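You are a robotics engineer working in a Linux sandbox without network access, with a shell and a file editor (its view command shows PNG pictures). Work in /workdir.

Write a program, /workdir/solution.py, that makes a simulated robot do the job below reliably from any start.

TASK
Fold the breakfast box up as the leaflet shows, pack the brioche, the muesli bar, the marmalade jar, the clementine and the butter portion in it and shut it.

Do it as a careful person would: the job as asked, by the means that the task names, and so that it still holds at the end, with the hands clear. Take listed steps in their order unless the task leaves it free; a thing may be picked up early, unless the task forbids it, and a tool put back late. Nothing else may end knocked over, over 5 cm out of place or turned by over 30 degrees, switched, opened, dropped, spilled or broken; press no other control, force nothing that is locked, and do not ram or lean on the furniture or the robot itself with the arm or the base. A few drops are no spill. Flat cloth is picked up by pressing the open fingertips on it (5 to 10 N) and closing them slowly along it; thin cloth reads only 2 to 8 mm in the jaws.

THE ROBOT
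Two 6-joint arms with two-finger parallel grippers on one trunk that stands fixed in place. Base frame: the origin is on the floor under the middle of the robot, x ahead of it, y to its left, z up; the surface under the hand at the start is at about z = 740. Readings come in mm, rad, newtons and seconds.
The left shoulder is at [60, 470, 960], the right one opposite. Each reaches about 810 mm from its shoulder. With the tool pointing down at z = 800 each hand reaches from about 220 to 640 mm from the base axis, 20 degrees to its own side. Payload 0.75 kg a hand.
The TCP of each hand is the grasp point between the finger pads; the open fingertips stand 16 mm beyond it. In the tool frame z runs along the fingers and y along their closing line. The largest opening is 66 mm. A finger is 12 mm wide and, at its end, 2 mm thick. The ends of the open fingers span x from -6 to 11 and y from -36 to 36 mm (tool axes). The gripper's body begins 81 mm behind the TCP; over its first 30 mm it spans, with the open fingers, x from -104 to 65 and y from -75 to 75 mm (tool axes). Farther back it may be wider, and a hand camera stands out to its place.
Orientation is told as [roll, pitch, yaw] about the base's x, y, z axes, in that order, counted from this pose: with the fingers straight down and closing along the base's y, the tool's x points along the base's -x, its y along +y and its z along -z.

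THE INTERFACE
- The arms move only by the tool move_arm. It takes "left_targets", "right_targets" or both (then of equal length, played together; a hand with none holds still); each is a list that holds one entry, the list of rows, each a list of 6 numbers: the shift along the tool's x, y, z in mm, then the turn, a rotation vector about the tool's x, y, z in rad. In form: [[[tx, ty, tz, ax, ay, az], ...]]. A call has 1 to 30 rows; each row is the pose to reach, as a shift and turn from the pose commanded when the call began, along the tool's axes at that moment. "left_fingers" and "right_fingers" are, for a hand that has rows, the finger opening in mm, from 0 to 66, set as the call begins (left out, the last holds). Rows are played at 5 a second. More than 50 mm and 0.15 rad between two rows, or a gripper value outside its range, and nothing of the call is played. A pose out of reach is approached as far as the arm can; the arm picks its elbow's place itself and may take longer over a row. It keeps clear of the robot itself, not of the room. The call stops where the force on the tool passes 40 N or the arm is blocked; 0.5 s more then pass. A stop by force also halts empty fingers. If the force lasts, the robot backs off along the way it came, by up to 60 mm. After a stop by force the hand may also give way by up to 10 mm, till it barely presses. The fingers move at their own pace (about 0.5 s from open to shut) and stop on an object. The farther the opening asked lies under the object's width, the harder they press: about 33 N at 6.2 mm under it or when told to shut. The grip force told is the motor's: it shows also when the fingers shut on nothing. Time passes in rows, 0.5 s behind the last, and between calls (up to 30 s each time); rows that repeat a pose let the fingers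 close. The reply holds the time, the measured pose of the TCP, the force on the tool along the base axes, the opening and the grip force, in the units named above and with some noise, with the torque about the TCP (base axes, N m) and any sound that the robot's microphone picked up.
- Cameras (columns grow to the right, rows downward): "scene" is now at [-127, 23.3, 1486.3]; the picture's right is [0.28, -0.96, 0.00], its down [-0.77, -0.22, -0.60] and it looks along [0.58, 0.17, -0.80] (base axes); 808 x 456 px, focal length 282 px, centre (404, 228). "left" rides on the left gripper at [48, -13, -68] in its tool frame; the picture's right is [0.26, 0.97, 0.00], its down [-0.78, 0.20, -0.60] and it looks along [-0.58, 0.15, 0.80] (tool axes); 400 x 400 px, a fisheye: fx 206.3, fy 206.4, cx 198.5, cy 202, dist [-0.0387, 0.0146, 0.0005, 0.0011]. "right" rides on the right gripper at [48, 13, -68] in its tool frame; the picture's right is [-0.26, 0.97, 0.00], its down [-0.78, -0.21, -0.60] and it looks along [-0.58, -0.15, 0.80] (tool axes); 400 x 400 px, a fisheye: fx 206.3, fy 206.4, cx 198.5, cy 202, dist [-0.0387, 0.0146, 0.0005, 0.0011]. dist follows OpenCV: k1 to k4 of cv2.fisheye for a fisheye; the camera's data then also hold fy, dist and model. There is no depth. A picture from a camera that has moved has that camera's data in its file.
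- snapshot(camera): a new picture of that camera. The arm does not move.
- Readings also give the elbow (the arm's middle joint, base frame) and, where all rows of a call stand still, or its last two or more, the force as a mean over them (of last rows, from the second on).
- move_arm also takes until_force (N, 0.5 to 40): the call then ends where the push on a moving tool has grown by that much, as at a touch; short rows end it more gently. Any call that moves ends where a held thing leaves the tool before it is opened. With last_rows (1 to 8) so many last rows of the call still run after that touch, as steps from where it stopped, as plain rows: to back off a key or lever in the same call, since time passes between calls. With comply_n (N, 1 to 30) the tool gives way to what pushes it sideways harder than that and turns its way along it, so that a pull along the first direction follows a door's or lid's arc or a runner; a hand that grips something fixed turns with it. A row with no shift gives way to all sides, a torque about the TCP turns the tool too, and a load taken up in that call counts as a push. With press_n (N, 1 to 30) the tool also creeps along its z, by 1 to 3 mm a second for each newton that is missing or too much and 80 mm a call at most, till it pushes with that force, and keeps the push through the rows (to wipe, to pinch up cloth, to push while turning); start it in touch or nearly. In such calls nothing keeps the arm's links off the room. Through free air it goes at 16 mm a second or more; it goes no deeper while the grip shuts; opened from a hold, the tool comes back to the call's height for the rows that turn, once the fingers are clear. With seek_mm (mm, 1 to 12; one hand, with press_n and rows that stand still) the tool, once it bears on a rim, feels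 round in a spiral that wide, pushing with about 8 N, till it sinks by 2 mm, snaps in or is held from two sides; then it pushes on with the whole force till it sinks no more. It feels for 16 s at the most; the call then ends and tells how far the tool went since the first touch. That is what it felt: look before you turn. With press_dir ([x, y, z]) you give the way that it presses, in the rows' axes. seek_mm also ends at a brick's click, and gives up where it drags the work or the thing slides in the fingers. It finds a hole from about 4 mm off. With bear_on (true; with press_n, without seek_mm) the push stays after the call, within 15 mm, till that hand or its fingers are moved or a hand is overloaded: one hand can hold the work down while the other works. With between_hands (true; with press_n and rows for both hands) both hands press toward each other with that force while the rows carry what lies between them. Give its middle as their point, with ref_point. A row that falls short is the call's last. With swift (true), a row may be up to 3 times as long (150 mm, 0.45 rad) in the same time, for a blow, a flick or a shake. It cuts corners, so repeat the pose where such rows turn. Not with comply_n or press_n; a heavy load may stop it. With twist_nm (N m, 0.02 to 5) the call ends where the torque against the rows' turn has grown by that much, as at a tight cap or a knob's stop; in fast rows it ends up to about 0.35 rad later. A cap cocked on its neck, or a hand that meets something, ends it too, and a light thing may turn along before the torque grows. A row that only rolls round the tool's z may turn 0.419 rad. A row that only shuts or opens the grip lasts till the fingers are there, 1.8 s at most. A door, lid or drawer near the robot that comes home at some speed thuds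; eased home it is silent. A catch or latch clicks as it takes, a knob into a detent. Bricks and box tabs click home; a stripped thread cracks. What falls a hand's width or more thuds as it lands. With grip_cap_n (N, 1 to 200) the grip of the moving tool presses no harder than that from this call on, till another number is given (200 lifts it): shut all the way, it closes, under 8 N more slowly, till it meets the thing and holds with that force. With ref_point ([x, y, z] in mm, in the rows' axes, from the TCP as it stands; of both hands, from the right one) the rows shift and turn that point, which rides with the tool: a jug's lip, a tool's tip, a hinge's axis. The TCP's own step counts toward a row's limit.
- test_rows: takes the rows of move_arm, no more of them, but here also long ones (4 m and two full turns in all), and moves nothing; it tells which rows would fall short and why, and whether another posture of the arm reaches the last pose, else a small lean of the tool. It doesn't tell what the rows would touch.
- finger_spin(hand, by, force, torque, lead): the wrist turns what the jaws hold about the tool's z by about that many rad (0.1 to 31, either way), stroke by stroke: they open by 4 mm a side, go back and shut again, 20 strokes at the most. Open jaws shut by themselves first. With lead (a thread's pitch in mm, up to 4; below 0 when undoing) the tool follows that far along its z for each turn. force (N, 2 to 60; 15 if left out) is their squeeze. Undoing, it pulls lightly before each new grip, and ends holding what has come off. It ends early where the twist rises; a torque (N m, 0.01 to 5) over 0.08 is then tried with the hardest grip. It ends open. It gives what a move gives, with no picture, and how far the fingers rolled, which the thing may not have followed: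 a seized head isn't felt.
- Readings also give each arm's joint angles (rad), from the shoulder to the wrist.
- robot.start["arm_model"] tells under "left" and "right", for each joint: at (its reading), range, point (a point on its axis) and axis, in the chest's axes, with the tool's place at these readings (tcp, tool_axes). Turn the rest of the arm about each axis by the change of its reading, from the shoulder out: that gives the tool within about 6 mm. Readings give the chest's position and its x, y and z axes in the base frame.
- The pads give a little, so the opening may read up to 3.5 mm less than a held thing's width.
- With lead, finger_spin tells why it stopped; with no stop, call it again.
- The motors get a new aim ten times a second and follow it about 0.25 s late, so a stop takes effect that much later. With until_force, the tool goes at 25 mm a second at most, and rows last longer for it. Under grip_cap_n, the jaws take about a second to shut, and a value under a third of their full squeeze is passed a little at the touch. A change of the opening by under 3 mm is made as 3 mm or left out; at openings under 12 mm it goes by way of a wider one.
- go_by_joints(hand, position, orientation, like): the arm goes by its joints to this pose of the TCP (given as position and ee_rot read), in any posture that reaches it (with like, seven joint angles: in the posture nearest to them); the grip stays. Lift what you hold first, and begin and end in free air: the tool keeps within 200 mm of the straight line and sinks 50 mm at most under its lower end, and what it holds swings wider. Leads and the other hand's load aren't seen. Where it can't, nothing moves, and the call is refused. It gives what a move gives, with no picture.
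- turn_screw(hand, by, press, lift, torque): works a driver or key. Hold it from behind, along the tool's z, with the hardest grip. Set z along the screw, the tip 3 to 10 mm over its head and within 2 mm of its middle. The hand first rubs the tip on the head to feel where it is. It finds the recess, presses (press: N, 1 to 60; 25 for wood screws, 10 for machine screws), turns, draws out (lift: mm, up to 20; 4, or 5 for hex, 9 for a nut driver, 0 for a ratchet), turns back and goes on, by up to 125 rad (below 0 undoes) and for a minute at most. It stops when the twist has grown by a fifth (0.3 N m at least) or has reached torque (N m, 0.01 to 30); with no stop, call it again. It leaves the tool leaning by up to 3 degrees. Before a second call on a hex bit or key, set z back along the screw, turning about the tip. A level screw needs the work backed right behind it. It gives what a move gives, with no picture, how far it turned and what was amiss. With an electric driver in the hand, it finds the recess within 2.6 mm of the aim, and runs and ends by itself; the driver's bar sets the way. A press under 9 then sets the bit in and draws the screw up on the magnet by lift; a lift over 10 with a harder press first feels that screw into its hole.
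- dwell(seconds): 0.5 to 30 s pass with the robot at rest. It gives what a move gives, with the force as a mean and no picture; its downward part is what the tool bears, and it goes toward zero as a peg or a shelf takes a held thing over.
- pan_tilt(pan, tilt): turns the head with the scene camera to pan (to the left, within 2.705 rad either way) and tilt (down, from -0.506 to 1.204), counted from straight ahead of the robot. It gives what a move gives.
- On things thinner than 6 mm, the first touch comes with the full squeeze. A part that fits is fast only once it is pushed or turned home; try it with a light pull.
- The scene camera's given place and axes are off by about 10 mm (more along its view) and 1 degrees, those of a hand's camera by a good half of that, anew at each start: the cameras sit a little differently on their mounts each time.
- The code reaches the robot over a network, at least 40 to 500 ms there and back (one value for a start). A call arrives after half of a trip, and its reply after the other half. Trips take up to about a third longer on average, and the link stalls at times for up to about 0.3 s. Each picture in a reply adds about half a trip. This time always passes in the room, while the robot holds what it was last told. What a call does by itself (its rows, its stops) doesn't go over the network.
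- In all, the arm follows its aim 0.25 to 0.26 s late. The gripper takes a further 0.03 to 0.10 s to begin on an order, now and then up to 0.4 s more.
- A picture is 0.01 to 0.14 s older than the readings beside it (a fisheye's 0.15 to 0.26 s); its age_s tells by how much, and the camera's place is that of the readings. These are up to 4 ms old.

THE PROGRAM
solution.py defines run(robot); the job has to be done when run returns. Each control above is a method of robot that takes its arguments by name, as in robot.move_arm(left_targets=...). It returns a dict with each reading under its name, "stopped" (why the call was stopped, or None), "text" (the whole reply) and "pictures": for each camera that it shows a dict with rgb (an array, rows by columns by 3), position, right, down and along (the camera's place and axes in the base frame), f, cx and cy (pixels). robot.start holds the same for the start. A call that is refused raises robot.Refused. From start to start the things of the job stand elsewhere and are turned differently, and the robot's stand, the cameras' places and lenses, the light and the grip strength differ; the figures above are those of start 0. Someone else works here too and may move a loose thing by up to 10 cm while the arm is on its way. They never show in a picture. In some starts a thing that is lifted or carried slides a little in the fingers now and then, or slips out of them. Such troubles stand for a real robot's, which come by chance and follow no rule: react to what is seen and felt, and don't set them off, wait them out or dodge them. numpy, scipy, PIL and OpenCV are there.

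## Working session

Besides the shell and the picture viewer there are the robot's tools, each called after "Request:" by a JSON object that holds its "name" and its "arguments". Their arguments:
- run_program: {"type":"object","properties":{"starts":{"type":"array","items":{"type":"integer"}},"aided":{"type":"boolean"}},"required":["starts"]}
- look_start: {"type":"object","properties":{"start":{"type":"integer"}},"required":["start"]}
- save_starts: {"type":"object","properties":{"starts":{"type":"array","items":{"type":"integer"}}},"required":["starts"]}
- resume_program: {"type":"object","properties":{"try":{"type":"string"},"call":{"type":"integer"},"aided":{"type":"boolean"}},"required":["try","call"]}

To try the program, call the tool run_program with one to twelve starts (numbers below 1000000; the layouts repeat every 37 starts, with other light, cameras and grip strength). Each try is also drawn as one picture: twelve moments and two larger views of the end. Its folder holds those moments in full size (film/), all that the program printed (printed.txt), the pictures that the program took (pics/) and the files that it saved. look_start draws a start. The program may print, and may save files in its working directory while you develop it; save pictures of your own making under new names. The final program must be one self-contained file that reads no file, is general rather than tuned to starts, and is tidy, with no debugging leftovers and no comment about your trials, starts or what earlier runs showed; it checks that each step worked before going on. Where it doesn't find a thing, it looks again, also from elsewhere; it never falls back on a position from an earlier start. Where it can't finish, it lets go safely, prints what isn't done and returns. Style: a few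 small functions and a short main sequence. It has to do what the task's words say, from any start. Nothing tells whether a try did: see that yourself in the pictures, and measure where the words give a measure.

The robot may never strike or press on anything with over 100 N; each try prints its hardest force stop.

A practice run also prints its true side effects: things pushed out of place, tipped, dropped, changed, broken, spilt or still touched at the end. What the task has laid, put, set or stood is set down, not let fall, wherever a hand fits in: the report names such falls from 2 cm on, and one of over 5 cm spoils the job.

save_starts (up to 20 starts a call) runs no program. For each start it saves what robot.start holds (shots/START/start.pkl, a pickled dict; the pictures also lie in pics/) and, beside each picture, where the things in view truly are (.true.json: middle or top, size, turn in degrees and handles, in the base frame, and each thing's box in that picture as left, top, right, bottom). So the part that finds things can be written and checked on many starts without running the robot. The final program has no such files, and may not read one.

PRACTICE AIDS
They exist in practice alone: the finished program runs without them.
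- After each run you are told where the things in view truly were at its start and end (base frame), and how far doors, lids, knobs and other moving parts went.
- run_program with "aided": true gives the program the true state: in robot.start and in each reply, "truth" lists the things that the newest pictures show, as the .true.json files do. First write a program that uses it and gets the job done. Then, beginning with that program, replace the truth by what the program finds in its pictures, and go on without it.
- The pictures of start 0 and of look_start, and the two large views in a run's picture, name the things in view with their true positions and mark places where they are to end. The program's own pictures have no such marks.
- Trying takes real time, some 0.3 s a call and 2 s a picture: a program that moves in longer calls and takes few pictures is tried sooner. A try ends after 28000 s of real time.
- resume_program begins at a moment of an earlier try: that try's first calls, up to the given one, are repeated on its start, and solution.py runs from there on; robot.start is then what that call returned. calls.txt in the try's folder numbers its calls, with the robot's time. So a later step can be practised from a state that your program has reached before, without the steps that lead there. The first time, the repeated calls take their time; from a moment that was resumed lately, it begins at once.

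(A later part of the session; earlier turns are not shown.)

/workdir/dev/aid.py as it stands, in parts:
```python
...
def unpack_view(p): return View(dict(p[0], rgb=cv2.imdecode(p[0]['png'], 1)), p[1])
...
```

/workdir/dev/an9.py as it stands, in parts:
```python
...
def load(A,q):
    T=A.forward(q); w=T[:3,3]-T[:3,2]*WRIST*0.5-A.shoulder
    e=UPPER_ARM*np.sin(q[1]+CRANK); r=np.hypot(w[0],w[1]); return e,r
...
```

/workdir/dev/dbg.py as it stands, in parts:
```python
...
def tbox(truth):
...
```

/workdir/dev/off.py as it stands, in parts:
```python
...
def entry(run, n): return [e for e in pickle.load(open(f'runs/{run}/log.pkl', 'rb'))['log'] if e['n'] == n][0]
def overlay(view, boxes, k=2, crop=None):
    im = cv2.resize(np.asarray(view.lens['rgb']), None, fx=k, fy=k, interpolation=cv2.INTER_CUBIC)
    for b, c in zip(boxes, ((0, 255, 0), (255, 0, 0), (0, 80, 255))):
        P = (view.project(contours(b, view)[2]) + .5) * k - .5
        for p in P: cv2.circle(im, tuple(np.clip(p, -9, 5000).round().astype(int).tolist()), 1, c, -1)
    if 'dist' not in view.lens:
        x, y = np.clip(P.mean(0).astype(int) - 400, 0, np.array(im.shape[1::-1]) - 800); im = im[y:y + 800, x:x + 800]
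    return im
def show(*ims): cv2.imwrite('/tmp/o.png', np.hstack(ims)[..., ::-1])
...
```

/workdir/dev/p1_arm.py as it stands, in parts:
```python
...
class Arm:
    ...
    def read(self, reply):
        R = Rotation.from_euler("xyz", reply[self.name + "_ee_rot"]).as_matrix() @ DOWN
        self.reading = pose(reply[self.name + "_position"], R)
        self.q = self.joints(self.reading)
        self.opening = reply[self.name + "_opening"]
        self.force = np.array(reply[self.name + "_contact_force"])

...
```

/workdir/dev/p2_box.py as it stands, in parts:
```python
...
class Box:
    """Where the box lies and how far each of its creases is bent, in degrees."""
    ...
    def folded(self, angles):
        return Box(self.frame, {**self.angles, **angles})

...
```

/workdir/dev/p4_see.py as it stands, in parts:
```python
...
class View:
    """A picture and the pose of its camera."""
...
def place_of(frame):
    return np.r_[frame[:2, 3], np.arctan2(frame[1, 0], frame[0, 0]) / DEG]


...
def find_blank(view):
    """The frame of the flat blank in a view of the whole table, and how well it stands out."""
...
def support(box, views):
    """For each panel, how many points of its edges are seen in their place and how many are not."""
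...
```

Request:
{"name": "run_program", "arguments": {"starts": [1,2,3,5,8,9,10,11], "aided": true}}

```text
start 1: the program ran to its end; ended at 1485 s after 582 calls; force stops 0; side effects: none; picture: runs/109_start1/film.png
truly, at the start (base frame, mm): breakfast box middle [452.0, -145.0, 741.0], turned 169.0 degrees; brioche middle [305.0, 127.0, 757.0], turned -62.0 degrees; breakfast box inside top [451.0, -147.0, 743.0], turned 169.0 degrees; muesli bar middle [440.0, 258.0, 749.0], turned -86.0 degrees; marmalade jar middle [509.0, 284.0, 760.0], turned 15.0 degrees; clementine middle [574.0, 181.0, 759.0], turned 60.0 degrees; butter portion middle [498.0, 153.0, 748.0], turned 16.0 degrees; breakfast box right side middle [323.0, -120.0, 741.0], turned to 0.0 degrees (shut 90.0, open 0.0); breakfast box right front ear middle [347.0, 0.0, 741.0], turned to -0.0 degrees (shut 90.0, open 0.0); breakfast box front wall middle [476.0, -22.0, 741.0], turned to -0.0 degrees (shut 90.0, open 0.0); breakfast box wall top middle [482.0, 10.0, 741.0], turned to -0.0 degrees (shut 90.0, open 0.0); breakfast box right back ear middle [300.0, -240.0, 741.0], turned to 0.0 degrees (shut 90.0, open 0.0); breakfast box inner wall middle [488.0, 41.0, 741.0], turned to -0.0 degrees (shut 90.0, open 0.0); breakfast box back wall middle [427.0, -269.0, 741.0], turned to -0.0 degrees (shut 90.0, open 0.0); breakfast box left side middle [580.0, -171.0, 741.0], turned to 0.0 degrees (shut 90.0, open 0.0); breakfast box left front ear middle [603.0, -50.0, 741.0], turned to -0.0 degrees (shut 90.0, open 0.0)
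truly, at the end (base frame, mm): breakfast box middle [389.0, -141.0, 741.0], turned -174.0 degrees; brioche middle [386.0, -203.0, 760.0], turned -173.0 degrees; breakfast box inside top [389.0, -143.0, 743.0], turned -174.0 degrees; muesli bar middle [386.0, -141.0, 752.0], turned -171.0 degrees; marmalade jar middle [427.0, -90.0, 763.0], turned -69.0 degrees; clementine middle [343.0, -98.0, 762.0], turned 66.0 degrees; butter portion middle [460.0, -171.0, 751.0], turned 96.0 degrees; breakfast box back wall middle [400.0, -238.0, 771.0], turned to 87.7 degrees (shut 90.0, open 0.0); breakfast box left back ear middle [472.0, -226.0, 771.0], turned to 89.5 degrees (shut 90.0, open 0.0); breakfast box right back ear middle [328.0, -242.0, 770.0], turned to 89.5 degrees (shut 90.0, open 0.0); name card middle [364.0, 627.0, 766.0], turned -84.0 degrees; breakfast box lid middle [390.0, -148.0, 801.0], turned to 91.3 degrees (shut 90.0, open 0.0); name card middle [316.0, 621.0, 766.0], turned -84.0 degrees; card holder middle [340.0, 624.0, 748.0], turned -84.0 degrees; hopper lid middle [477.0, 656.0, 756.0], turned -84.0 degrees; breakfast box left lid wing middle [487.0, -133.0, 778.0], turned to 88.2 degrees (shut 90.0, open 0.0)
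truly, parts that move: breakfast box right side turns from 90 (shut) to 0 (open) degrees: 0 at the start, -0.1 to 142.1 on the way, 90.4 at the end; breakfast box right front ear turns from 90 (shut) to 0 (open) degrees: -0 at the start, -15.2 to 150.3 on the way, 89.6 at the end; breakfast box front wall turns from 90 (shut) to 0 (open) degrees: -0 at the start, -1.9 to 91.3 on the way, 89.6 at the end; breakfast box wall top turns from 90 (shut) to 0 (open) degrees: -0 at the start, -0.5 to 92.6 on the way, 82.9 at the end; breakfast box right back ear turns from 90 (shut) to 0 (open) degrees: 0 at the start, -12.9 to 149.8 on the way, 89.5 at the end; breakfast box inner wall turns from 90 (shut) to 0 (open) degrees: -0 at the start, -0.3 to 121.9 on the way, 96.3 at the end; breakfast box back wall turns from 90 (shut) to 0 (open) degrees: -0 at the start, -0.8 to 88.5 on the way, 87.7 at the end; breakfast box left side turns from 90 (shut) to 0 (open) degrees: 0 at the start, -0.1 to 143.4 on the way, 89.5 at the end

start 2: the program ran to its end; ended at 638 s after 298 calls; force stops 1, the hardest at 40 N; side effects: bb box inner is still touched; picture: runs/109_start2/film.png
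truly, at the start (base frame, mm): breakfast box middle [338.0, -170.0, 741.0], turned -179.0 degrees; brioche middle [429.0, 167.0, 757.0], turned 120.0 degrees; breakfast box inside top [338.0, -171.0, 743.0], turned -179.0 degrees; muesli bar middle [643.0, 125.0, 749.0], turned 101.0 degrees; marmalade jar middle [527.0, 84.0, 760.0], turned -26.0 degrees; clementine middle [575.0, -78.0, 759.0], turned 104.0 degrees; butter portion middle [275.0, 125.0, 748.0], turned -152.0 degrees; breakfast box front wall middle [335.0, -44.0, 741.0], turned to -0.0 degrees (shut 90.0, open 0.0); breakfast box right side middle [208.0, -173.0, 741.0], turned to 0.0 degrees (shut 90.0, open 0.0); breakfast box wall top middle [335.0, -11.0, 741.0], turned to -0.0 degrees (shut 90.0, open 0.0); breakfast box inner wall middle [334.0, 20.0, 741.0], turned to -0.0 degrees (shut 90.0, open 0.0); breakfast box right front ear middle [205.0, -50.0, 741.0], turned to -0.0 degrees (shut 90.0, open 0.0); breakfast box left side middle [469.0, -166.0, 741.0], turned to 0.0 degrees (shut 90.0, open 0.0); breakfast box back wall middle [341.0, -295.0, 741.0], turned to -0.0 degrees (shut 90.0, open 0.0); breakfast box left front ear middle [466.0, -44.0, 741.0], turned to -0.0 degrees (shut 90.0, open 0.0); breakfast box right back ear middle [211.0, -295.0, 741.0], turned to 0.0 degrees (shut 90.0, open 0.0)
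truly, at the end (base frame, mm): breakfast box middle [403.0, -275.0, 742.0], turned -179.0 degrees; brioche middle [429.0, 167.0, 757.0], turned 120.0 degrees; breakfast box inside top [403.0, -277.0, 743.0], turned -179.0 degrees; muesli bar middle [643.0, 125.0, 749.0], turned 101.0 degrees; marmalade jar middle [527.0, 84.0, 760.0], turned -26.0 degrees; clementine middle [575.0, -78.0, 759.0], turned 104.0 degrees; butter portion middle [275.0, 125.0, 748.0], turned -152.0 degrees; breakfast box inner wall middle [399.0, -85.0, 741.0], turned to 0.4 degrees (shut 90.0, open 0.0); breakfast box wall top middle [400.0, -117.0, 742.0], turned to 0.4 degrees (shut 90.0, open 0.0); breakfast box front wall middle [400.0, -149.0, 742.0], turned to -1.0 degrees (shut 90.0, open 0.0); breakfast box right front ear middle [324.0, -181.0, 775.0], turned to 85.1 degrees (shut 90.0, open 0.0); breakfast box left front ear middle [508.0, -151.0, 771.0], turned to -3.7 degrees (shut 90.0, open 0.0); breakfast box right side middle [297.0, -277.0, 771.0], turned to 81.7 degrees (shut 90.0, open 0.0); breakfast box left side middle [508.0, -273.0, 771.0], turned to 82.7 degrees (shut 90.0, open 0.0); breakfast box right back ear middle [298.0, -400.0, 770.0], turned to -2.8 degrees (shut 90.0, open 0.0); breakfast box back wall middle [405.0, -401.0, 742.0], turned to 0.0 degrees (shut 90.0, open 0.0)
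truly, parts that move: breakfast box front wall turns from 90 (shut) to 0 (open) degrees: -0 at the start, -1.1 to 0.7 on the way, -1 at the end; breakfast box right side turns from 90 (shut) to 0 (open) degrees: 0 at the start, -0.1 to 144 on the way, 81.7 at the end; breakfast box wall top turns from 90 (shut) to 0 (open) degrees: -0 at the start, -0 to 0.5 on the way, 0.4 at the end; breakfast box inner wall turns from 90 (shut) to 0 (open) degrees: -0 at the start, -0 to 0.9 on the way, 0.4 at the end; breakfast box right front ear turns from 90 (shut) to 0 (open) degrees: -0 at the start, -17.4 to 149.2 on the way, 85.1 at the end; breakfast box left side turns from 90 (shut) to 0 (open) degrees: 0 at the start, 0 to 143.7 on the way, 82.7 at the end; breakfast box back wall turns from 90 (shut) to 0 (open) degrees: -0 at the start, -0.9 to 2.9 on the way, 0 at the end; breakfast box left front ear turns from 90 (shut) to 0 (open) degrees: -0 at the start, -16.5 to -0 on the way, -3.7 at the end

start 3: the program ran to its end; ended at 556 s after 261 calls; force stops 3, the hardest at 43 N; side effects: none; picture: runs/109_start3/film.png
truly, at the start (base frame, mm): breakfast box middle [427.0, -372.0, 741.0], turned 145.0 degrees; brioche middle [413.0, 128.0, 757.0], turned 63.0 degrees; breakfast box inside top [426.0, -373.0, 743.0], turned 145.0 degrees; muesli bar middle [468.0, -38.0, 749.0], turned 115.0 degrees; marmalade jar middle [576.0, 115.0, 760.0], turned 137.0 degrees; clementine middle [365.0, -37.0, 759.0], turned -173.0 degrees; butter portion middle [580.0, -35.0, 748.0], turned -107.0 degrees; breakfast box right front ear middle [391.0, -197.0, 741.0], turned to -0.0 degrees (shut 90.0, open 0.0); breakfast box right side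 middle [320.0, -297.0, 741.0], turned to 0.0 degrees (shut 90.0, open 0.0); breakfast box front wall middle [500.0, -269.0, 741.0], turned to -0.0 degrees (shut 90.0, open 0.0); breakfast box wall top middle [518.0, -243.0, 741.0], turned to -0.0 degrees (shut 90.0, open 0.0); breakfast box inner wall middle [537.0, -217.0, 741.0], turned to -0.0 degrees (shut 90.0, open 0.0); breakfast box right back ear middle [250.0, -397.0, 741.0], turned to 0.0 degrees (shut 90.0, open 0.0); breakfast box back wall middle [355.0, -475.0, 741.0], turned to -0.0 degrees (shut 90.0, open 0.0); breakfast box left front ear middle [604.0, -347.0, 741.0], turned to -0.0 degrees (shut 90.0, open 0.0); breakfast box left side middle [534.0, -447.0, 741.0], turned to 0.0 degrees (shut 90.0, open 0.0)
truly, at the end (base frame, mm): breakfast box middle [451.0, -330.0, 742.0], turned -164.0 degrees; brioche middle [413.0, 128.0, 757.0], turned 63.0 degrees; breakfast box inside top [452.0, -332.0, 743.0], turned -164.0 degrees; muesli bar middle [468.0, -38.0, 749.0], turned 115.0 degrees; marmalade jar middle [576.0, 115.0, 760.0], turned 137.0 degrees; clementine middle [370.0, -34.0, 759.0], turned -173.0 degrees; butter portion middle [580.0, -35.0, 748.0], turned -107.0 degrees; breakfast box inner wall middle [399.0, -147.0, 742.0], turned to 0.6 degrees (shut 90.0, open 0.0); breakfast box wall top middle [408.0, -178.0, 742.0], turned to 0.0 degrees (shut 90.0, open 0.0); breakfast box front wall middle [417.0, -209.0, 742.0], turned to -0.1 degrees (shut 90.0, open 0.0); breakfast box right back ear middle [386.0, -476.0, 771.0], turned to 3.3 degrees (shut 90.0, open 0.0); breakfast box right front ear middle [353.0, -259.0, 774.0], turned to 86.6 degrees (shut 90.0, open 0.0);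 breakfast box left front ear middle [520.0, -183.0, 770.0], turned to -1.3 degrees (shut 90.0, open 0.0); breakfast box right side middle [351.0, -359.0, 771.0], turned to 83.9 degrees (shut 90.0, open 0.0); breakfast box back wall middle [486.0, -451.0, 742.0], turned to 0.0 degrees (shut 90.0, open 0.0); breakfast box right lid wing middle [404.0, -603.0, 742.0], turned to 0.2 degrees (shut 90.0, open 0.0)
truly, parts that move: breakfast box right front ear turns from 90 (shut) to 0 (open) degrees: -0 at the start, -15.2 to 149.7 on the way, 86.6 at the end; breakfast box right side turns from 90 (shut) to 0 (open) degrees: 0 at the start, -0.1 to 143.2 on the way, 83.9 at the end; breakfast box front wall turns from 90 (shut) to 0 (open) degrees: -0 at the start, -9.7 to 0.5 on the way, -0.1 at the end; breakfast box wall top turns from 90 (shut) to 0 (open) degrees: -0 at the start, -0.1 to 1.9 on the way, 0 at the end; breakfast box inner wall turns from 90 (shut) to 0 (open) degrees: -0 at the start, -0 to 2.9 on the way, 0.6 at the end; breakfast box right back ear turns from 90 (shut) to 0 (open) degrees: 0 at the start, -18.1 to 54 on the way, 3.3 at the end; breakfast box back wall turns from 90 (shut) to 0 (open) degrees: -0 at the start, -0.9 to 2.9 on the way, 0 at the end; breakfast box left front ear turns from 90 (shut) to 0 (open) degrees: -0 at the start, -15 to -0 on the way, -1.3 at the end

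start 5: the program ran to its end; ended at 1674 s after 721 calls; force stops 2, the hardest at 42 N; side effects: none; picture: runs/109_start5/film.png
truly, at the start (base frame, mm): breakfast box middle [334.0, -258.0, 741.0], turned -179.0 degrees; brioche middle [384.0, 14.0, 757.0], turned -96.0 degrees; breakfast box inside top [334.0, -259.0, 743.0], turned -179.0 degrees; muesli bar middle [463.0, 160.0, 749.0], turned 40.0 degrees; marmalade jar middle [603.0, -69.0, 760.0], turned -152.0 degrees; clementine middle [302.0, 114.0, 759.0], turned -75.0 degrees; butter portion middle [510.0, -24.0, 748.0], turned -29.0 degrees; breakfast box front wall middle [332.0, -132.0, 741.0], turned to -0.0 degrees (shut 90.0, open 0.0); breakfast box left side middle [465.0, -255.0, 741.0], turned to 0.0 degrees (shut 90.0, open 0.0); breakfast box wall top middle [331.0, -100.0, 741.0], turned to -0.0 degrees (shut 90.0, open 0.0); breakfast box right side middle [203.0, -260.0, 741.0], turned to -0.0 degrees (shut 90.0, open 0.0); breakfast box inner wall middle [331.0, -68.0, 741.0], turned to -0.0 degrees (shut 90.0, open 0.0); breakfast box back wall middle [336.0, -383.0, 741.0], turned to -0.0 degrees (shut 90.0, open 0.0); breakfast box left front ear middle [462.0, -133.0, 741.0], turned to -0.0 degrees (shut 90.0, open 0.0); breakfast box right front ear middle [201.0, -137.0, 741.0], turned to -0.0 degrees (shut 90.0, open 0.0); breakfast box left back ear middle [467.0, -378.0, 741.0], turned to 0.0 degrees (shut 90.0, open 0.0)
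truly, at the end (base frame, mm): breakfast box middle [429.0, -192.0, 741.0], turned 173.0 degrees; brioche middle [405.0, -251.0, 760.0], turned 173.0 degrees; breakfast box inside top [428.0, -194.0, 743.0], turned 173.0 degrees; muesli bar middle [424.0, -190.0, 752.0], turned -11.0 degrees; marmalade jar middle [482.0, -163.0, 763.0], turned -130.0 degrees; clementine middle [393.0, -138.0, 762.0], turned -20.0 degrees; butter portion middle [486.0, -241.0, 756.0], turned -96.0 degrees; breakfast box lid flap middle [391.0, -493.0, 878.0], turned to 78.8 degrees (shut 90.0, open 0.0); breakfast box left lid wing middle [498.0, -424.0, 834.0], turned to 88.3 degrees (shut 90.0, open 0.0); breakfast box lid middle [400.0, -419.0, 812.0], turned to -1.6 degrees (shut 90.0, open 0.0); breakfast box right lid wing middle [304.0, -400.0, 834.0], turned to 88.1 degrees (shut 90.0, open 0.0); name card middle [449.0, 477.0, 766.0], turned -93.0 degrees; name card middle [401.0, 479.0, 766.0], turned -93.0 degrees; breakfast box left back ear middle [491.0, -298.0, 773.0], turned to 83.4 degrees (shut 90.0, open 0.0); card holder middle [425.0, 478.0, 748.0], turned -93.0 degrees; breakfast box back wall middle [413.0, -313.0, 756.0], turned to 29.1 degrees (shut 90.0, open 0.0)
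truly, parts that move: breakfast box front wall turns from 90 (shut) to 0 (open) degrees: -0 at the start, -2.4 to 91.4 on the way, 45.9 at the end; breakfast box left side turns from 90 (shut) to 0 (open) degrees: 0 at the start, -0.1 to 144.2 on the way, 84.1 at the end; breakfast box wall top turns from 90 (shut) to 0 (open) degrees: -0 at the start, -0 to 82.5 on the way, 45.7 at the end; breakfast box right side turns from 90 (shut) to 0 (open) degrees: -0 at the start, -0.8 to 143.7 on the way, 83.9 at the end; breakfast box inner wall turns from 90 (shut) to 0 (open) degrees: -0 at the start, -0 to 122.6 on the way, 68.7 at the end; breakfast box back wall turns from 90 (shut) to 0 (open) degrees: -0 at the start, -0.7 to 85.1 on the way, 29.1 at the end; breakfast box left front ear turns from 90 (shut) to 0 (open) degrees: -0 at the start, -17.9 to 148.8 on the way, 85.7 at the end; breakfast box right front ear turns from 90 (shut) to 0 (open) degrees: -0 at the start, -18.6 to 148.6 on the way, 83 at the end

start 8: the program ran to its end; ended at 1463 s after 612 calls; force stops 0; side effects: none; picture: runs/109_start8/film.png
truly, at the start (base frame, mm): breakfast box middle [417.0, -275.0, 741.0], turned 173.0 degrees; brioche middle [323.0, 23.0, 757.0], turned -36.0 degrees; breakfast box inside top [417.0, -277.0, 743.0], turned 173.0 degrees; muesli bar middle [467.0, 167.0, 749.0], turned -62.0 degrees; marmalade jar middle [573.0, 77.0, 760.0], turned -77.0 degrees; clementine middle [511.0, -9.0, 759.0], turned 92.0 degrees; butter portion middle [294.0, 124.0, 748.0], turned 136.0 degrees; breakfast box right side middle [287.0, -260.0, 741.0], turned to 0.0 degrees (shut 90.0, open 0.0); breakfast box right front ear middle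 [301.0, -138.0, 741.0], turned to -0.0 degrees (shut 90.0, open 0.0); breakfast box front wall middle [431.0, -150.0, 741.0], turned to -0.0 degrees (shut 90.0, open 0.0); breakfast box wall top middle [435.0, -118.0, 741.0], turned to -0.0 degrees (shut 90.0, open 0.0); breakfast box inner wall middle [439.0, -86.0, 741.0], turned to -0.0 degrees (shut 90.0, open 0.0); breakfast box right back ear middle [273.0, -382.0, 741.0], turned to 0.0 degrees (shut 90.0, open 0.0); breakfast box back wall middle [402.0, -400.0, 741.0], turned to -0.0 degrees (shut 90.0, open 0.0); breakfast box left side middle [547.0, -290.0, 741.0], turned to 0.0 degrees (shut 90.0, open 0.0); breakfast box left front ear middle [560.0, -168.0, 741.0], turned to -0.0 degrees (shut 90.0, open 0.0)
truly, at the end (base frame, mm): breakfast box inside top [430.0, -179.0, 743.0], turned -179.0 degrees; name card middle [457.0, 488.0, 766.0], turned -95.0 degrees; name card middle [409.0, 492.0, 766.0], turned -95.0 degrees; card holder middle [433.0, 490.0, 748.0], turned -95.0 degrees; breakfast box back wall middle [431.0, -274.0, 771.0], turned to 89.9 degrees (shut 90.0, open 0.0); breakfast box right back ear middle [359.0, -272.0, 771.0], turned to 89.9 degrees (shut 90.0, open 0.0); breakfast box left back ear middle [504.0, -270.0, 771.0], turned to 89.9 degrees (shut 90.0, open 0.0); breakfast box lid middle [430.0, -183.0, 796.0], turned to 92.2 degrees (shut 90.0, open 0.0); hopper lid middle [574.0, 494.0, 756.0], turned -95.0 degrees; cereal chute middle [493.0, 655.0, 782.0], turned -95.0 degrees; cereal hopper middle [601.0, 625.0, 789.0], turned -95.0 degrees; breakfast box right lid wing middle [333.0, -181.0, 773.0], turned to 88.2 degrees (shut 90.0, open 0.0); breakfast box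 right side middle [329.0, -179.0, 771.0], turned to 89.5 degrees (shut 90.0, open 0.0); paddle wheel middle [394.0, 664.0, 760.0], turned -95.0 degrees; breakfast box left lid wing middle [528.0, -179.0, 773.0], turned to 88.2 degrees (shut 90.0, open 0.0); breakfast box left side middle [532.0, -177.0, 771.0], turned to 89.5 degrees (shut 90.0, open 0.0)
truly, parts that move: breakfast box right side turns from 90 (shut) to 0 (open) degrees: 0 at the start, -0.1 to 143.8 on the way, 89.5 at the end; breakfast box right front ear turns from 90 (shut) to 0 (open) degrees: -0 at the start, -19.2 to 149.4 on the way, 89.6 at the end; breakfast box front wall turns from 90 (shut) to 0 (open) degrees: -0 at the start, -1.6 to 91.3 on the way, 89.6 at the end; breakfast box wall top turns from 90 (shut) to 0 (open) degrees: -0 at the start, -0.1 to 89.4 on the way, 78.9 at the end; breakfast box inner wall turns from 90 (shut) to 0 (open) degrees: -0 at the start, -0 to 121.8 on the way, 100.3 at the end; breakfast box right back ear turns from 90 (shut) to 0 (open) degrees: 0 at the start, -17.1 to 149.7 on the way, 89.9 at the end; breakfast box back wall turns from 90 (shut) to 0 (open) degrees: -0 at the start, -1.1 to 90.4 on the way, 89.9 at the end; breakfast box left side turns from 90 (shut) to 0 (open) degrees: 0 at the start, -0.1 to 144.8 on the way, 89.5 at the end

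start 9: the program ran to its end; ended at 1514 s after 673 calls; force stops 2, the hardest at 40 N; side effects: none; picture: runs/109_start9/film.png
truly, at the start (base frame, mm): breakfast box middle [331.0, -234.0, 741.0], turned 150.0 degrees; brioche middle [566.0, -22.0, 757.0], turned -65.0 degrees; breakfast box inside top [330.0, -235.0, 743.0], turned 150.0 degrees; muesli bar middle [305.0, 159.0, 749.0], turned -2.0 degrees; marmalade jar middle [427.0, 38.0, 760.0], turned -179.0 degrees; clementine middle [290.0, 43.0, 759.0], turned 46.0 degrees; butter portion middle [413.0, 117.0, 748.0], turned 142.0 degrees; breakfast box right front ear middle [278.0, -63.0, 741.0], turned to -0.0 degrees (shut 90.0, open 0.0); breakfast box inner wall middle [424.0, -68.0, 741.0], turned to -0.0 degrees (shut 90.0, open 0.0); breakfast box wall top middle [409.0, -96.0, 741.0], turned to -0.0 degrees (shut 90.0, open 0.0); breakfast box front wall middle [393.0, -124.0, 741.0], turned to -0.0 degrees (shut 90.0, open 0.0); breakfast box left side middle [444.0, -298.0, 741.0], turned to 0.0 degrees (shut 90.0, open 0.0); breakfast box back wall middle [269.0, -343.0, 741.0], turned to -0.0 degrees (shut 90.0, open 0.0); breakfast box right side middle [217.0, -169.0, 741.0], turned to 0.0 degrees (shut 90.0, open 0.0); breakfast box left front ear middle [505.0, -191.0, 741.0], turned to -0.0 degrees (shut 90.0, open 0.0); breakfast box left back ear middle [384.0, -405.0, 741.0], turned to 0.0 degrees (shut 90.0, open 0.0)
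truly, at the end (base frame, mm): breakfast box middle [378.0, -145.0, 741.0], turned -173.0 degrees; brioche middle [596.0, -5.0, 757.0], turned -92.0 degrees; breakfast box inside top [378.0, -147.0, 743.0], turned -173.0 degrees; muesli bar middle [368.0, -147.0, 752.0], turned 6.0 degrees; marmalade jar middle [417.0, -92.0, 763.0], turned -164.0 degrees; clementine middle [332.0, -104.0, 762.0], turned 39.0 degrees; butter portion middle [444.0, -176.0, 751.0], turned 95.0 degrees; breakfast box lid flap middle [413.0, -444.0, 881.0], turned to 78.3 degrees (shut 90.0, open 0.0); breakfast box left lid wing middle [501.0, -352.0, 836.0], turned to 87.4 degrees (shut 90.0, open 0.0); breakfast box lid middle [404.0, -371.0, 814.0], turned to -1.4 degrees (shut 90.0, open 0.0); breakfast box right lid wing middle [306.0, -375.0, 836.0], turned to 87.3 degrees (shut 90.0, open 0.0); leaflet middle [646.0, -325.0, 873.0], turned -93.0 degrees; name card middle [305.0, 517.0, 766.0], turned -89.0 degrees; hopper lid middle [421.0, 536.0, 756.0], turned -89.0 degrees; breakfast box back wall middle [392.0, -266.0, 756.0], turned to 29.8 degrees (shut 90.0, open 0.0); breakfast box left back ear middle [461.0, -232.0, 771.0], turned to 85.2 degrees (shut 90.0, open 0.0)
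truly, parts that move: breakfast box right front ear turns from 90 (shut) to 0 (open) degrees: -0 at the start, -18.4 to 150 on the way, 89.6 at the end; breakfast box inner wall turns from 90 (shut) to 0 (open) degrees: -0 at the start, -2.2 to 121.8 on the way, 97.2 at the end; breakfast box wall top turns from 90 (shut) to 0 (open) degrees: -0 at the start, -2.6 to 93.9 on the way, 82 at the end; breakfast box front wall turns from 90 (shut) to 0 (open) degrees: -0 at the start, -4.4 to 91.4 on the way, 89.6 at the end; breakfast box left side turns from 90 (shut) to 0 (open) degrees: 0 at the start, -0.1 to 142.7 on the way, 89.6 at the end; breakfast box back wall turns from 90 (shut) to 0 (open) degrees: -0 at the start, -0.9 to 88.7 on the way, 29.8 at the end; breakfast box right side turns from 90 (shut) to 0 (open) degrees: 0 at the start, -0.1 to 143.6 on the way, 89.7 at the end; breakfast box left front ear turns from 90 (shut) to 0 (open) degrees: -0 at the start, -14.1 to 148.9 on the way, 89.6 at the end

start 10: the program ran to its end; ended at 267 s after 131 calls; force stops 0; side effects: none; picture: runs/109_start10/film.png
truly, at the start (base frame, mm): breakfast box middle [264.0, -195.0, 741.0], turned 165.0 degrees; brioche middle [520.0, 138.0, 757.0], turned -144.0 degrees; breakfast box inside top [263.0, -197.0, 743.0], turned 165.0 degrees; muesli bar middle [335.0, 146.0, 749.0], turned 98.0 degrees; marmalade jar middle [547.0, -38.0, 760.0], turned 106.0 degrees; clementine middle [412.0, 190.0, 759.0], turned 159.0 degrees; butter portion middle [246.0, 107.0, 748.0], turned 156.0 degrees; breakfast box front wall middle [297.0, -74.0, 741.0], turned to -0.0 degrees (shut 90.0, open 0.0); breakfast box wall top middle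 [305.0, -43.0, 741.0], turned to -0.0 degrees (shut 90.0, open 0.0); breakfast box left front ear middle [422.0, -111.0, 741.0], turned to -0.0 degrees (shut 90.0, open 0.0); breakfast box left side middle [390.0, -230.0, 741.0], turned to 0.0 degrees (shut 90.0, open 0.0); breakfast box inner wall middle [314.0, -12.0, 741.0], turned to -0.0 degrees (shut 90.0, open 0.0); breakfast box right front ear middle [170.0, -42.0, 741.0], turned to -0.0 degrees (shut 90.0, open 0.0); breakfast box right side middle [138.0, -161.0, 741.0], turned to 0.0 degrees (shut 90.0, open 0.0); breakfast box back wall middle [230.0, -316.0, 741.0], turned to -0.0 degrees (shut 90.0, open 0.0); breakfast box left back ear middle [357.0, -348.0, 741.0], turned to 0.0 degrees (shut 90.0, open 0.0)
truly, at the end (base frame, mm): breakfast box middle [377.0, 57.0, 742.0], turned 168.0 degrees; brioche middle [548.0, 199.0, 758.0], turned 176.0 degrees; breakfast box inside top [376.0, 55.0, 743.0], turned 168.0 degrees; muesli bar middle [368.0, 312.0, 749.0], turned 149.0 degrees; marmalade jar middle [547.0, -38.0, 760.0], turned 106.0 degrees; clementine middle [445.0, 284.0, 759.0], turned 163.0 degrees; butter portion middle [281.0, 259.0, 748.0], turned 167.0 degrees; breakfast box left lid wing middle [441.0, -213.0, 741.0], turned to -0.0 degrees (shut 90.0, open 0.0); breakfast box lid middle [324.0, -184.0, 742.0], turned to 0.0 degrees (shut 90.0, open 0.0); breakfast box lid flap middle [299.0, -297.0, 742.0], turned to 0.0 degrees (shut 90.0, open 0.0); breakfast box left back ear middle [478.0, -91.0, 742.0], turned to 0.1 degrees (shut 90.0, open 0.0); breakfast box back wall middle [350.0, -66.0, 742.0], turned to -0.0 degrees (shut 90.0, open 0.0); leaflet middle [623.0,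 -339.0, 873.0], turned -83.0 degrees; breakfast box right lid wing middle [206.0, -162.0, 742.0], turned to 0.0 degrees (shut 90.0, open 0.0); breakfast box left side middle [504.0, 29.0, 742.0], turned to 0.0 degrees (shut 90.0, open 0.0); breakfast box right back ear middle [223.0, -35.0, 742.0], turned to 0.2 degrees (shut 90.0, open 0.0)
truly, parts that move: breakfast box front wall turns from 90 (shut) to 0 (open) degrees: -0 at the start, -0 to -0 on the way, 0 at the end; breakfast box wall top turns from 90 (shut) to 0 (open) degrees: -0 at the start, -0 to -0 on the way, -0 at the end; breakfast box left front ear turns from 90 (shut) to 0 (open) degrees: -0 at the start, -0 to -0 on the way, -0 at the end; breakfast box left side turns from 90 (shut) to 0 (open) degrees: 0 at the start, 0 to 0.1 on the way, 0 at the end; breakfast box inner wall turns from 90 (shut) to 0 (open) degrees: -0 at the start, -0 to -0 on the way, -0 at the end; breakfast box right front ear turns from 90 (shut) to 0 (open) degrees: -0 at the start, -0 to 0.3 on the way, 0.3 at the end; breakfast box right side turns from 90 (shut) to 0 (open) degrees: 0 at the start, 0 to 0.1 on the way, 0.1 at the end; breakfast box back wall turns from 90 (shut) to 0 (open) degrees: -0 at the start, -0.1 to -0 on the way, -0 at the end

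start 11: the program ran to its end; ended at 1527 s after 583 calls; force stops 0; side effects: none; picture: runs/109_start11/film.png
truly, at the start (base frame, mm): breakfast box middle [418.0, -91.0, 741.0], turned 170.0 degrees; brioche middle [334.0, 310.0, 757.0], turned -150.0 degrees; breakfast box inside top [418.0, -93.0, 743.0], turned 170.0 degrees; muesli bar middle [325.0, 193.0, 749.0], turned 157.0 degrees; marmalade jar middle [458.0, 267.0, 760.0], turned -6.0 degrees; clementine middle [586.0, 126.0, 759.0], turned -39.0 degrees; butter portion middle [232.0, 42.0, 748.0], turned -8.0 degrees; breakfast box right side middle [289.0, -69.0, 741.0], turned to 0.0 degrees (shut 90.0, open 0.0); breakfast box right back ear middle [268.0, -189.0, 741.0], turned to 0.0 degrees (shut 90.0, open 0.0); breakfast box right front ear middle [310.0, 52.0, 741.0], turned to -0.0 degrees (shut 90.0, open 0.0); breakfast box back wall middle [396.0, -215.0, 741.0], turned to -0.0 degrees (shut 90.0, open 0.0); breakfast box front wall middle [439.0, 33.0, 741.0], turned to -0.0 degrees (shut 90.0, open 0.0); breakfast box wall top middle [445.0, 65.0, 741.0], turned to -0.0 degrees (shut 90.0, open 0.0); breakfast box inner wall middle [450.0, 96.0, 741.0], turned to -0.0 degrees (shut 90.0, open 0.0); breakfast box left side middle [547.0, -113.0, 741.0], turned to 0.0 degrees (shut 90.0, open 0.0); breakfast box left back ear middle [526.0, -234.0, 741.0], turned to 0.0 degrees (shut 90.0, open 0.0)
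truly, at the end (base frame, mm): breakfast box middle [396.0, -123.0, 741.0], turned -166.0 degrees; brioche middle [394.0, -186.0, 760.0], turned -167.0 degrees; breakfast box inside top [396.0, -124.0, 743.0], turned -166.0 degrees; muesli bar middle [389.0, -125.0, 755.0], turned -166.0 degrees; marmalade jar middle [425.0, -65.0, 763.0], turned 159.0 degrees; clementine middle [345.0, -87.0, 762.0], turned -84.0 degrees; butter portion middle [468.0, -143.0, 751.0], turned 103.0 degrees; breakfast box back wall middle [420.0, -217.0, 771.0], turned to 87.8 degrees (shut 90.0, open 0.0); breakfast box right back ear middle [348.0, -231.0, 771.0], turned to 89.5 degrees (shut 90.0, open 0.0); breakfast box left back ear middle [489.0, -195.0, 771.0], turned to 89.5 degrees (shut 90.0, open 0.0); breakfast box lid middle [398.0, -129.0, 800.0], turned to 92.1 degrees (shut 90.0, open 0.0); breakfast box right lid wing middle [302.0, -150.0, 777.0], turned to 88.3 degrees (shut 90.0, open 0.0); name card middle [306.0, 672.0, 766.0], turned -85.0 degrees; breakfast box right side middle [297.0, -147.0, 771.0], turned to 89.5 degrees (shut 90.0, open 0.0); name card middle [259.0, 668.0, 766.0], turned -85.0 degrees; hopper lid middle [420.0, 699.0, 756.0], turned -85.0 degrees
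truly, parts that move: breakfast box right side turns from 90 (shut) to 0 (open) degrees: 0 at the start, -0.1 to 143.9 on the way, 89.5 at the end; breakfast box right back ear turns from 90 (shut) to 0 (open) degrees: 0 at the start, -19.1 to 149.9 on the way, 89.5 at the end; breakfast box right front ear turns from 90 (shut) to 0 (open) degrees: -0 at the start, -16.9 to 149.4 on the way, 89.6 at the end; breakfast box back wall turns from 90 (shut) to 0 (open) degrees: -0 at the start, -0.6 to 89.7 on the way, 87.8 at the end; breakfast box front wall turns from 90 (shut) to 0 (open) degrees: -0 at the start, -1.2 to 91.5 on the way, 89.5 at the end; breakfast box wall top turns from 90 (shut) to 0 (open) degrees: -0 at the start, -0.1 to 92.8 on the way, 84.4 at the end; breakfast box inner wall turns from 90 (shut) to 0 (open) degrees: -0 at the start, -0 to 122.3 on the way, 94.9 at the end; breakfast box left side turns from 90 (shut) to 0 (open) degrees: 0 at the start, -0.1 to 143.4 on the way, 89.5 at the end
```

```bash
cd /workdir; cat > sec <<'EOF'
#!/bin/sh
# sec RUN from to [width]
awk -v a="^== $2" -v b="^== $3" '$0~a{p=1} $0~b{p=0} p{print}' /workdir/runs/$1/log.txt | sed -E 's/ \(the read.*//; s/the force on the tool passed its limit //; s/, 74[12]\]/]/; s/ t0 / /' | grep -vE '^(  File|    )' | cut -c1-${4:-130}
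EOF
chmod +x sec; ./sec 109_start2 fold_ears zz; ./sec 109_start3 fold_ears zz; ./sec 109_start10 raise_sides zz | head -12; grep ^cal runs/109_start10/log.txt
```

```text
== fold_ears 233 t=493
frame [ 410. -280.    0.] foot 1.1 [1.3, 3.3, 1.7, 1.8, 1.1, 1.9] 1s
  look 237 box[418, -174] 14 
  look 244 box[402, -275] 1 
frame [ 409. -276.    1.] foot 1.1 [1.4, 3.2, 1.4, 1.8, 1.1, 2.7] 1s
  look 253 box[402, -275] 1 
over e[-1 -2 -1] F[-9 -3  3] o2 box[401, -275] 1 farBE=148 far=81 
  look 263 box[402, -275] 1 farBE=86 
  look 267 box[402, -275] 1 
over e[-2  1 -2] F[ 4  6 -5] o2 box[403, -275, 744] 1 nearFE=149 near=81 
  look 277 box[403, -275] 1 nearFE=85  ERR [-0.8 -0.4  0.3] {'near front ear': (0, 85)}
  look 281 box[403, -275] 1  ERR [1.1 1.5 0.2] {'near front ear': (0, 85), 'far': (79, 83)}
  look 288 box[403, -275] 1  ERR [1.1 1.5 0.2] {'near front ear': (0, 85), 'far': (78, 83)}
  look 295 box[403, -275] 1  ERR [0.8 1.3 0.1] {'near front ear': (0, 85), 'far': (78, 83)}
Traceback (most recent call last):
<run_path>.Trouble: the fingers find no card

== fold_ears 195 t=409
frame [ 440. -340.   14.] foot 0.7 [0.8, 2.1, 1.6, 2.2, 1.7, 2.3] 1s
  look 200 box[422, -330] 23  ERR [-0.2  0.2 -0.1] {'near back ear': (27, -3)}
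  look 207 box[442, -338] 15  ERR [ 0.1 -1.1 -0. ] {'near back ear': (27, -3)}
frame [ 439. -341.   14.] foot 0.7 [0.8, 2.0, 1.6, 2.3, 1.7, 2.2] 1s
  look 216 box[442, -338] 15 
over e[ 0 -1  0] F[-7 -3  0] o2 box[441, -338] 15 farBE=150 far=81 
  look 226 box[442, -338] 15 farBE=86 
  look 230 box[442, -338] 15  ERR [-0.2  0.7  0.1] {'near back ear': (27, -3)}
over e[-1  2  0] F[ 4  4 -1] o2 box[442, -338] 15 nearFE=150 
  look 240 box[442, -338] 15 nearFE=87  ERR [-1.2  1.  -0.3] {'near back ear': (27, -3)}
  look 244 box[442, -338] 15  ERR [0.2 0.2 0.1] {'near back ear': (27, -3)}
  !! stopped in row 6 (right hand): at 40 N
  look 251 box[445, -334] 15 nearBE=1 near=82  ERR [ 0.  -0.   0.1] {'near back ear': (27, 1)}
  !! stopped in row 6 (right hand): at 40 N
  look 258 box[448, -332] 15  ERR [-0.   0.4  0.1] {'near back ear': (27, 2)}
  !! stopped in row 6 (right hand): at 43 N
Traceback (most recent call last):
<run_path>.Trouble: the fingers find no card

== raise_sides 36 t=57
frame [335. -80. 162.] foot 0.5 [0.5, 2.0] 0s
  look 40 box[264, -195] -15 
  look 47 box[375, 63] -13  ERR [230.3 508.3   2.6] {}
frame [ 332. -105.  167.] foot 0.4 [0.7, 2.5] 0s
  look 51 box[375, 63] -13  ERR [230.4 512.4   2. ] {}
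pinch e[-1  1  1] F[-5 -1 22] o50 box[375, 63] -13 
roll e[ 1  2 -9] F[-9 -8  3] o31 box[376, 61] -13 
  look 61 box[375, 61] -13  ERR [232.5 511.8   2.3] {}
  look 65 box[375, 61] -13  ERR [247.2 506.    4.8] {}
pinch e[ 1 -2  1] F[-8 -5 24] o61 box[375, 61] -13 
roll e[ 0  4 -9] F[-8 -8  5] o31 box[375, 59] -13 
cal [ -41.6 -164.7  177.7] [-14.  -1.   2.  27.  -9. -38.] [ 11.  16. -26. -31.   4. -55.] [ 533.3 -354.4   11.3] [  65.9 -874.9   -2.2]
```

```bash
cd /workdir && cat > /tmp/t.py <<'EOF'
d = pickle.load(open('runs/109_start10/log.pkl', 'rb')); v = unpack_view(d['survey'][0]); v = View(v.lens, None)
F, c = find_blank(v); print(place_of(F), c)
a = overlay(v, [Box(F), Box(tbox(d['truth0']))], 2)
e = entry('109_start2', 277); V = [unpack_view(x) for x in e['views']]
b = overlay(V[0], [Box(*e['got']), Box(*e['true'])], 2)
for ang in (0, 80, 85, 87): print(ang, [np.array(support(Box(*e['got']).folded({'near front ear': ang}), [x])).sum(1) for x in V])
e = entry('109_start3', 200); print([(x['n'], x['got'][1]['near back ear']) for x in pickle.load(open('runs/109_start3/log.pkl', 'rb'))['log'] if 170 < x['n'] < 205])
show(a, b)
EOF
OMP_NUM_THREADS=1 python dev/off.py /tmp/t.py
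```

```text
[ 239.3 -352.2  163.3] 0.13609347
0 [array([199.6,  10. ]), array([369.2,   2. ])]
80 [array([195.4,  10. ]), array([364.2,   2. ])]
85 [array([203.2,  10. ]), array([365.,   2.])]
87 [array([198.2,  10. ]), array([365.2,   2. ])]
[(171, 6), (180, 6), (185, 6), (195, np.float64(27.27735218961704)), (200, np.float64(27.27735218961704))]
```

View /tmp/o.png

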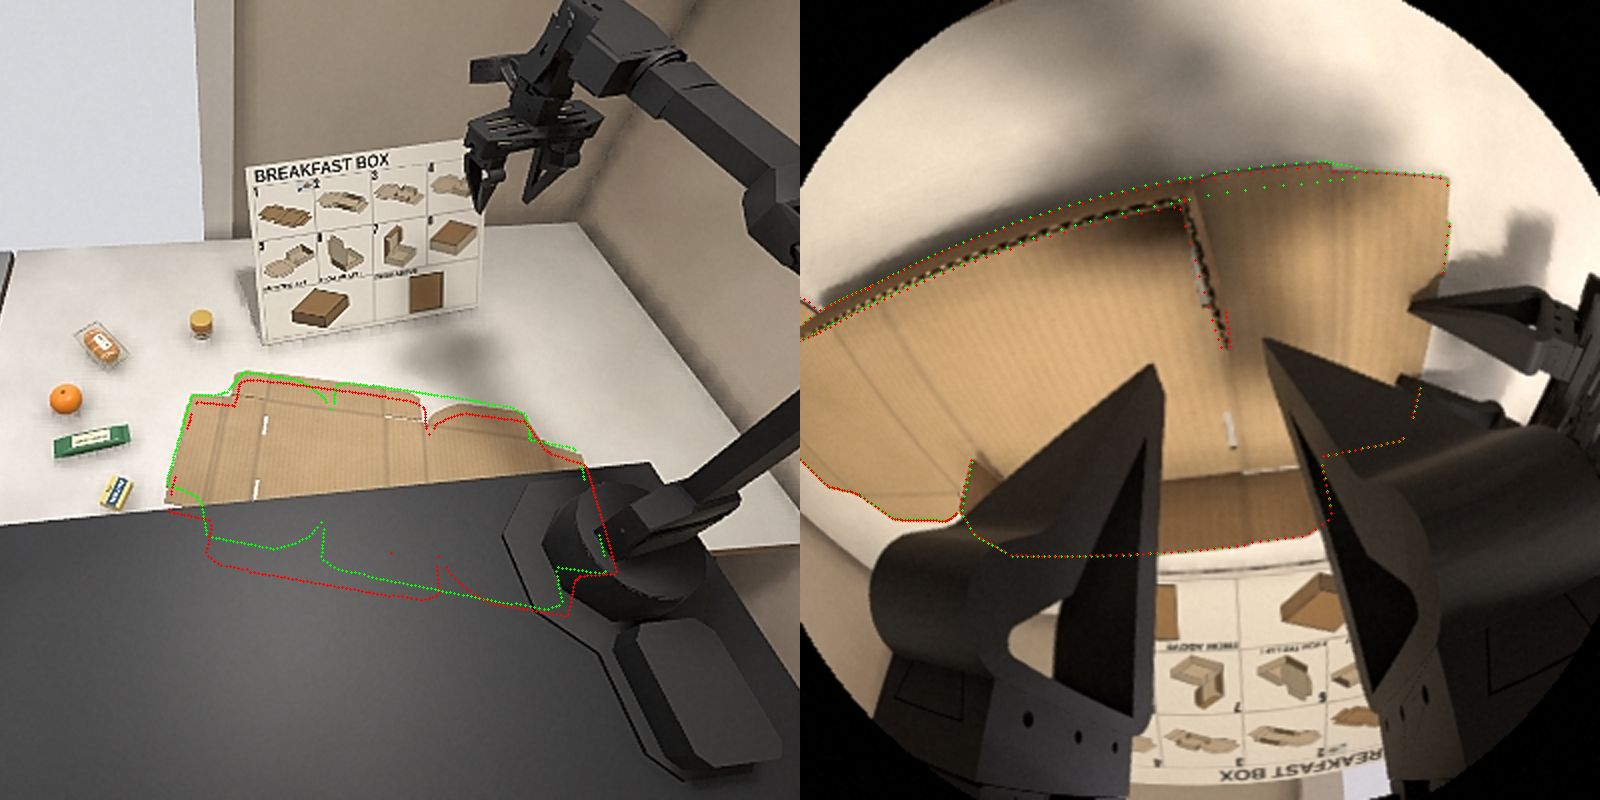

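```bash
cd /workdir && for d in runs/109_*; do grep -A1 '^low' $d/log.txt | grep -v '^--' | sed -E 's/  look [0-9]+ /->/; s/ERR.*\{/{/; s/box\[[^]]*\] -?[0-9]+ t[0-9]//; s/(far|near)[FB]E=/E/g' | paste - - | cut -c1-110; done; ./sec 109_start5 fold_front fold_lid_edges 140 | sed -E 's/out \[.*\] o/o/' 
```

```text
low e[ 3  2 -3] F[-4 -2 12] o2  near=142 E-13 E-15 	-> near=83 E-1 E-3 
low e[0 0 1] F[-3 -1 17] o2  far=143 E-16 E-18 	-> far=84 E-3 E-3 
low e[2 2 0] F[-9 -7 18] o2  near=144 E-19 E-17 	-> near=84 E-3 E-4 
low e[0 3 0] F[ 0  1 15] o2  far=143 E-16 E-18 	-> far=84 E-3 E-3 
low e[1 1 2] F[-2 -2 16] o2  far=144 E-16 E-19 	-> far=84 E-4 E-3 
low e[5 1 1] F[-5 -5 17] o2  near=144 E-20 E-17 	-> near=84 E-3 E-5 
low e[-1  2 -1] F[ 2  0 13] o2  far=143 E-15 E-18 	-> far=83 E-1 E-3 
low e[ 4  0 -1] F[-4 -2 19] o2  near=143 E-15 E-18 	-> near=84 E-2 E-3  {'near back ear': (27, -3)}
low e[ 0  0 -1] F[-3 -1 19] o2  far=144 E-18 E-20 	-> far=84 E-5 E-3 
low e[ 1  0 -1] F[-5 -3 17] o2  near=144 E-17 E-19 	-> near=84 E-4 E-3 
low e[ 4  3 -1] F[-5 -4 16] o2  near=144 E-17 E-19 	-> near=84 E-5 E-3  {'near front ear': (-7, -3)}
low e[-1  1  1] F[-5 -1 19] o2  far=145 E-19 E-21 	-> far=84 E-6 E-3 
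low e[ 1  1 -1] F[-5 -3 17] o2  far=143 E-14 E-17 	-> far=83 E-1 E-3 
low e[ 1  2 -1] F[-6 -4 16] o2  near=144 E-17 E-18 	-> near=83 E-4 E-3 
== fold_front 315 t=670
frame [ 440. -180.  -21.] foot 0.5 [1.2, 0.7, 1.2, 3.2] 1s
  look 320 box[415, -295] -7 
  look 327 box[440, -181] -20 
frame [ 439. -181.  -20.] foot 0.5 [1.2, 0.6, 1.3, 3.1] 0s
  look 332 box[440, -181] -20 
0 o0 e [ 1.  0. -4.] F [-2.3 -0.8 -0.7] box [1. 4.] f78 t7 i6 fnan fFE87 n86 nFE88
62 o62 e [ 5. -1. -5.] F [-3.9 -3.7 -7.9] box [2. 7.] f91 t44 i41 fnan fFE98 n85 nFE108
50 o50 e [-3.  7. -8.] F [-0.3 -2.  -2.9] box [3. 6.] f88 t38 i88 fnan fFE89 n85 nFE89
40 o40 e [-6.  8. -4.] F [ 1.  -0.8 -0.2] box [3. 4.] f89 t38 i102 fnan fFE89 n85 nFE89
28 o29 e [-4.  4.  0.] F [-0.4 -1.9 -1.7] box [4. 8.] f89 t42 i110 fnan fFE90 n86 nFE90
full o9 e [ 5. -0.  6.] F [-0.8 -0.1  0.9] box [ 7. 13.] f90 t55 i123 fnan fFE90 n87 nFE90
full o8 e [-4.  1.  5.] F [ 0.3 -0.4 -1. ] box [ 6. 10.] f90 t59 i120 fnan fFE90 n88 nFE90
full o8 e [-4.  2.  5.] F [ 0.4 -0.3 -0.8] box [ 6. 10.] f90 t59 i120 fnan fFE90 n88 nFE90
full o8 e [-4.  2.  5.] F [ 0.5 -0.2 -0.9] box [ 6. 10.] f90 t59 i120 fnan fFE90 n88 nFE90
  look 354 box[444, -187] -21 nearFE=90 inner=120 front=90 top=60 farFE=90 near=88 far=88 
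soft o8 e [-2. -2.  7.] F [0.2 0.4 2.7] box [-2.  4.] f90 t60 i120 f88 fFE90 n88 nFE90
bear 8 e[-2  0  1] F[-10  -6  14] o8 box[449, -186, 743] -20 t1 
bear 17 e[-2  0  1] F[-7 -5 21] o8 box[449, -186, 743] -20 t1 
bear 24 e[-3  0  1] F[-8 -4 28] o8 box[449, -186, 743] -20 t1 
bear 27 e[-3  0  1] F[-9 -6 28] o8 box[449, -186] -20 t1 
  !! stopped in row 2 (right hand): at 42 N
borne o8 e [0. 0. 0.] F [ 0.2 -0.1 -4. ] box [-2.  1.] f90 t62 i118 f88 fFE90 n88 nFE90
o13 o12 e [-1. -1.  7.] F [1.3 2.1 8.5] box [-3.  3.] f90 t56 i117 f88 fFE90 n88 nFE90
soft o10 e [-1. -1.  7.] F [1.3 2.1 8.3] box [-2.  2.] f90 t56 i120 f88 fFE90 n88 nFE90
bear 8 e[-2  0  1] F[-7 -4 12] o8 box[450, -185] -20 top=57 
bear 19 e[-2  0  0] F[ 7  5 25] o8 box[450, -186] -20 inner=117 top=63 
bear 24 e[-2  0  0] F[ 5  4 28] o8 box[450, -186] -20 
bear 27 e[-3  0  0] F[ 2  1 27] o8 box[450, -186] -20 
  !! stopped in row 2 (right hand): at 40 N
borne o8 e [0. 0. 0.] F [ 0.2 -0.1 -4. ] box [-2.  2.] f90 t82 i98 f89 fFE90 n89 nFE90 heard: click, click
o13 o13 e [-1. -2.  6.] F [1.2 2.  5.3] box [-2.  2.] f90 t81 i98 f89 fFE90 n89 nFE90
out o24 e [  2.   3. -12.] F [ 2.2  3.3 14.3] box [-4.  1.] f90 t81 i98 f89 fFE90 n89 nFE90
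bear 8 e[-3 -1 -3] F[-9 -6  6] o8 box[449, -184] -20 top=81 inner=98 
bear 20 e[-12  -9 -29] F[-1  1  1] o8 box[450, -183] -20 
bear 32 e[-21 -15 -49] F[2 2 2] o8 box[450, -183] -20 
bear 44 e[-25 -19 -60] F[10  6 12] o8 box[449, -184] -20 
bear 54 e[-25 -19 -60] F[ 3  3 19] o8 box[449, -184] -20 
bear 63 e[-25 -19 -60] F[ 5  5 27] o9 box[449, -184] -20 
gone o9 e [-26.  17. -60.] F [ -2.7   2.  -29.5] box [-4.  1.] f90 t81 i98 f89 fFE90 n89 nFE90
  look 381 box[450, -182] -20 
== raise_back 381 t=799
frame [ 455. -160.   -7.] foot 0.7 [0.7, 1.3, 1.2, 0.7, 3.0, 2.5] 1s
  look 387 box[450, -182] -20 
  look 394 box[452, -161] -8 top=80 inner=100 
frame [ 453. -161.   -7.] foot 0.7 [0.7, 1.4, 1.4, 0.5, 3.0, 2.5] 1s
  look 399 box[452, -161] -8 
tipped e[2 3 4] F[-5 -2 22] o10 box[438, -271, 838] -7 t85 inner=103 top=78 back=85 farBE=89 
  look 408 box[450, -162] -8 top=74 inner=105 farBE=83 
frame [ 455. -160.   -7.] foot 0.7 [0.7, 1.3, 1.2, 0.7, 3.0, 2.5] 1s
  look 413 box[450, -162] -8 
  look 420 box[455, -159] -7 
frame [ 455. -159.   -7.] foot 0.7 [0.8, 1.3, 1.3, 0.5, 3.0, 2.4] 1s
```

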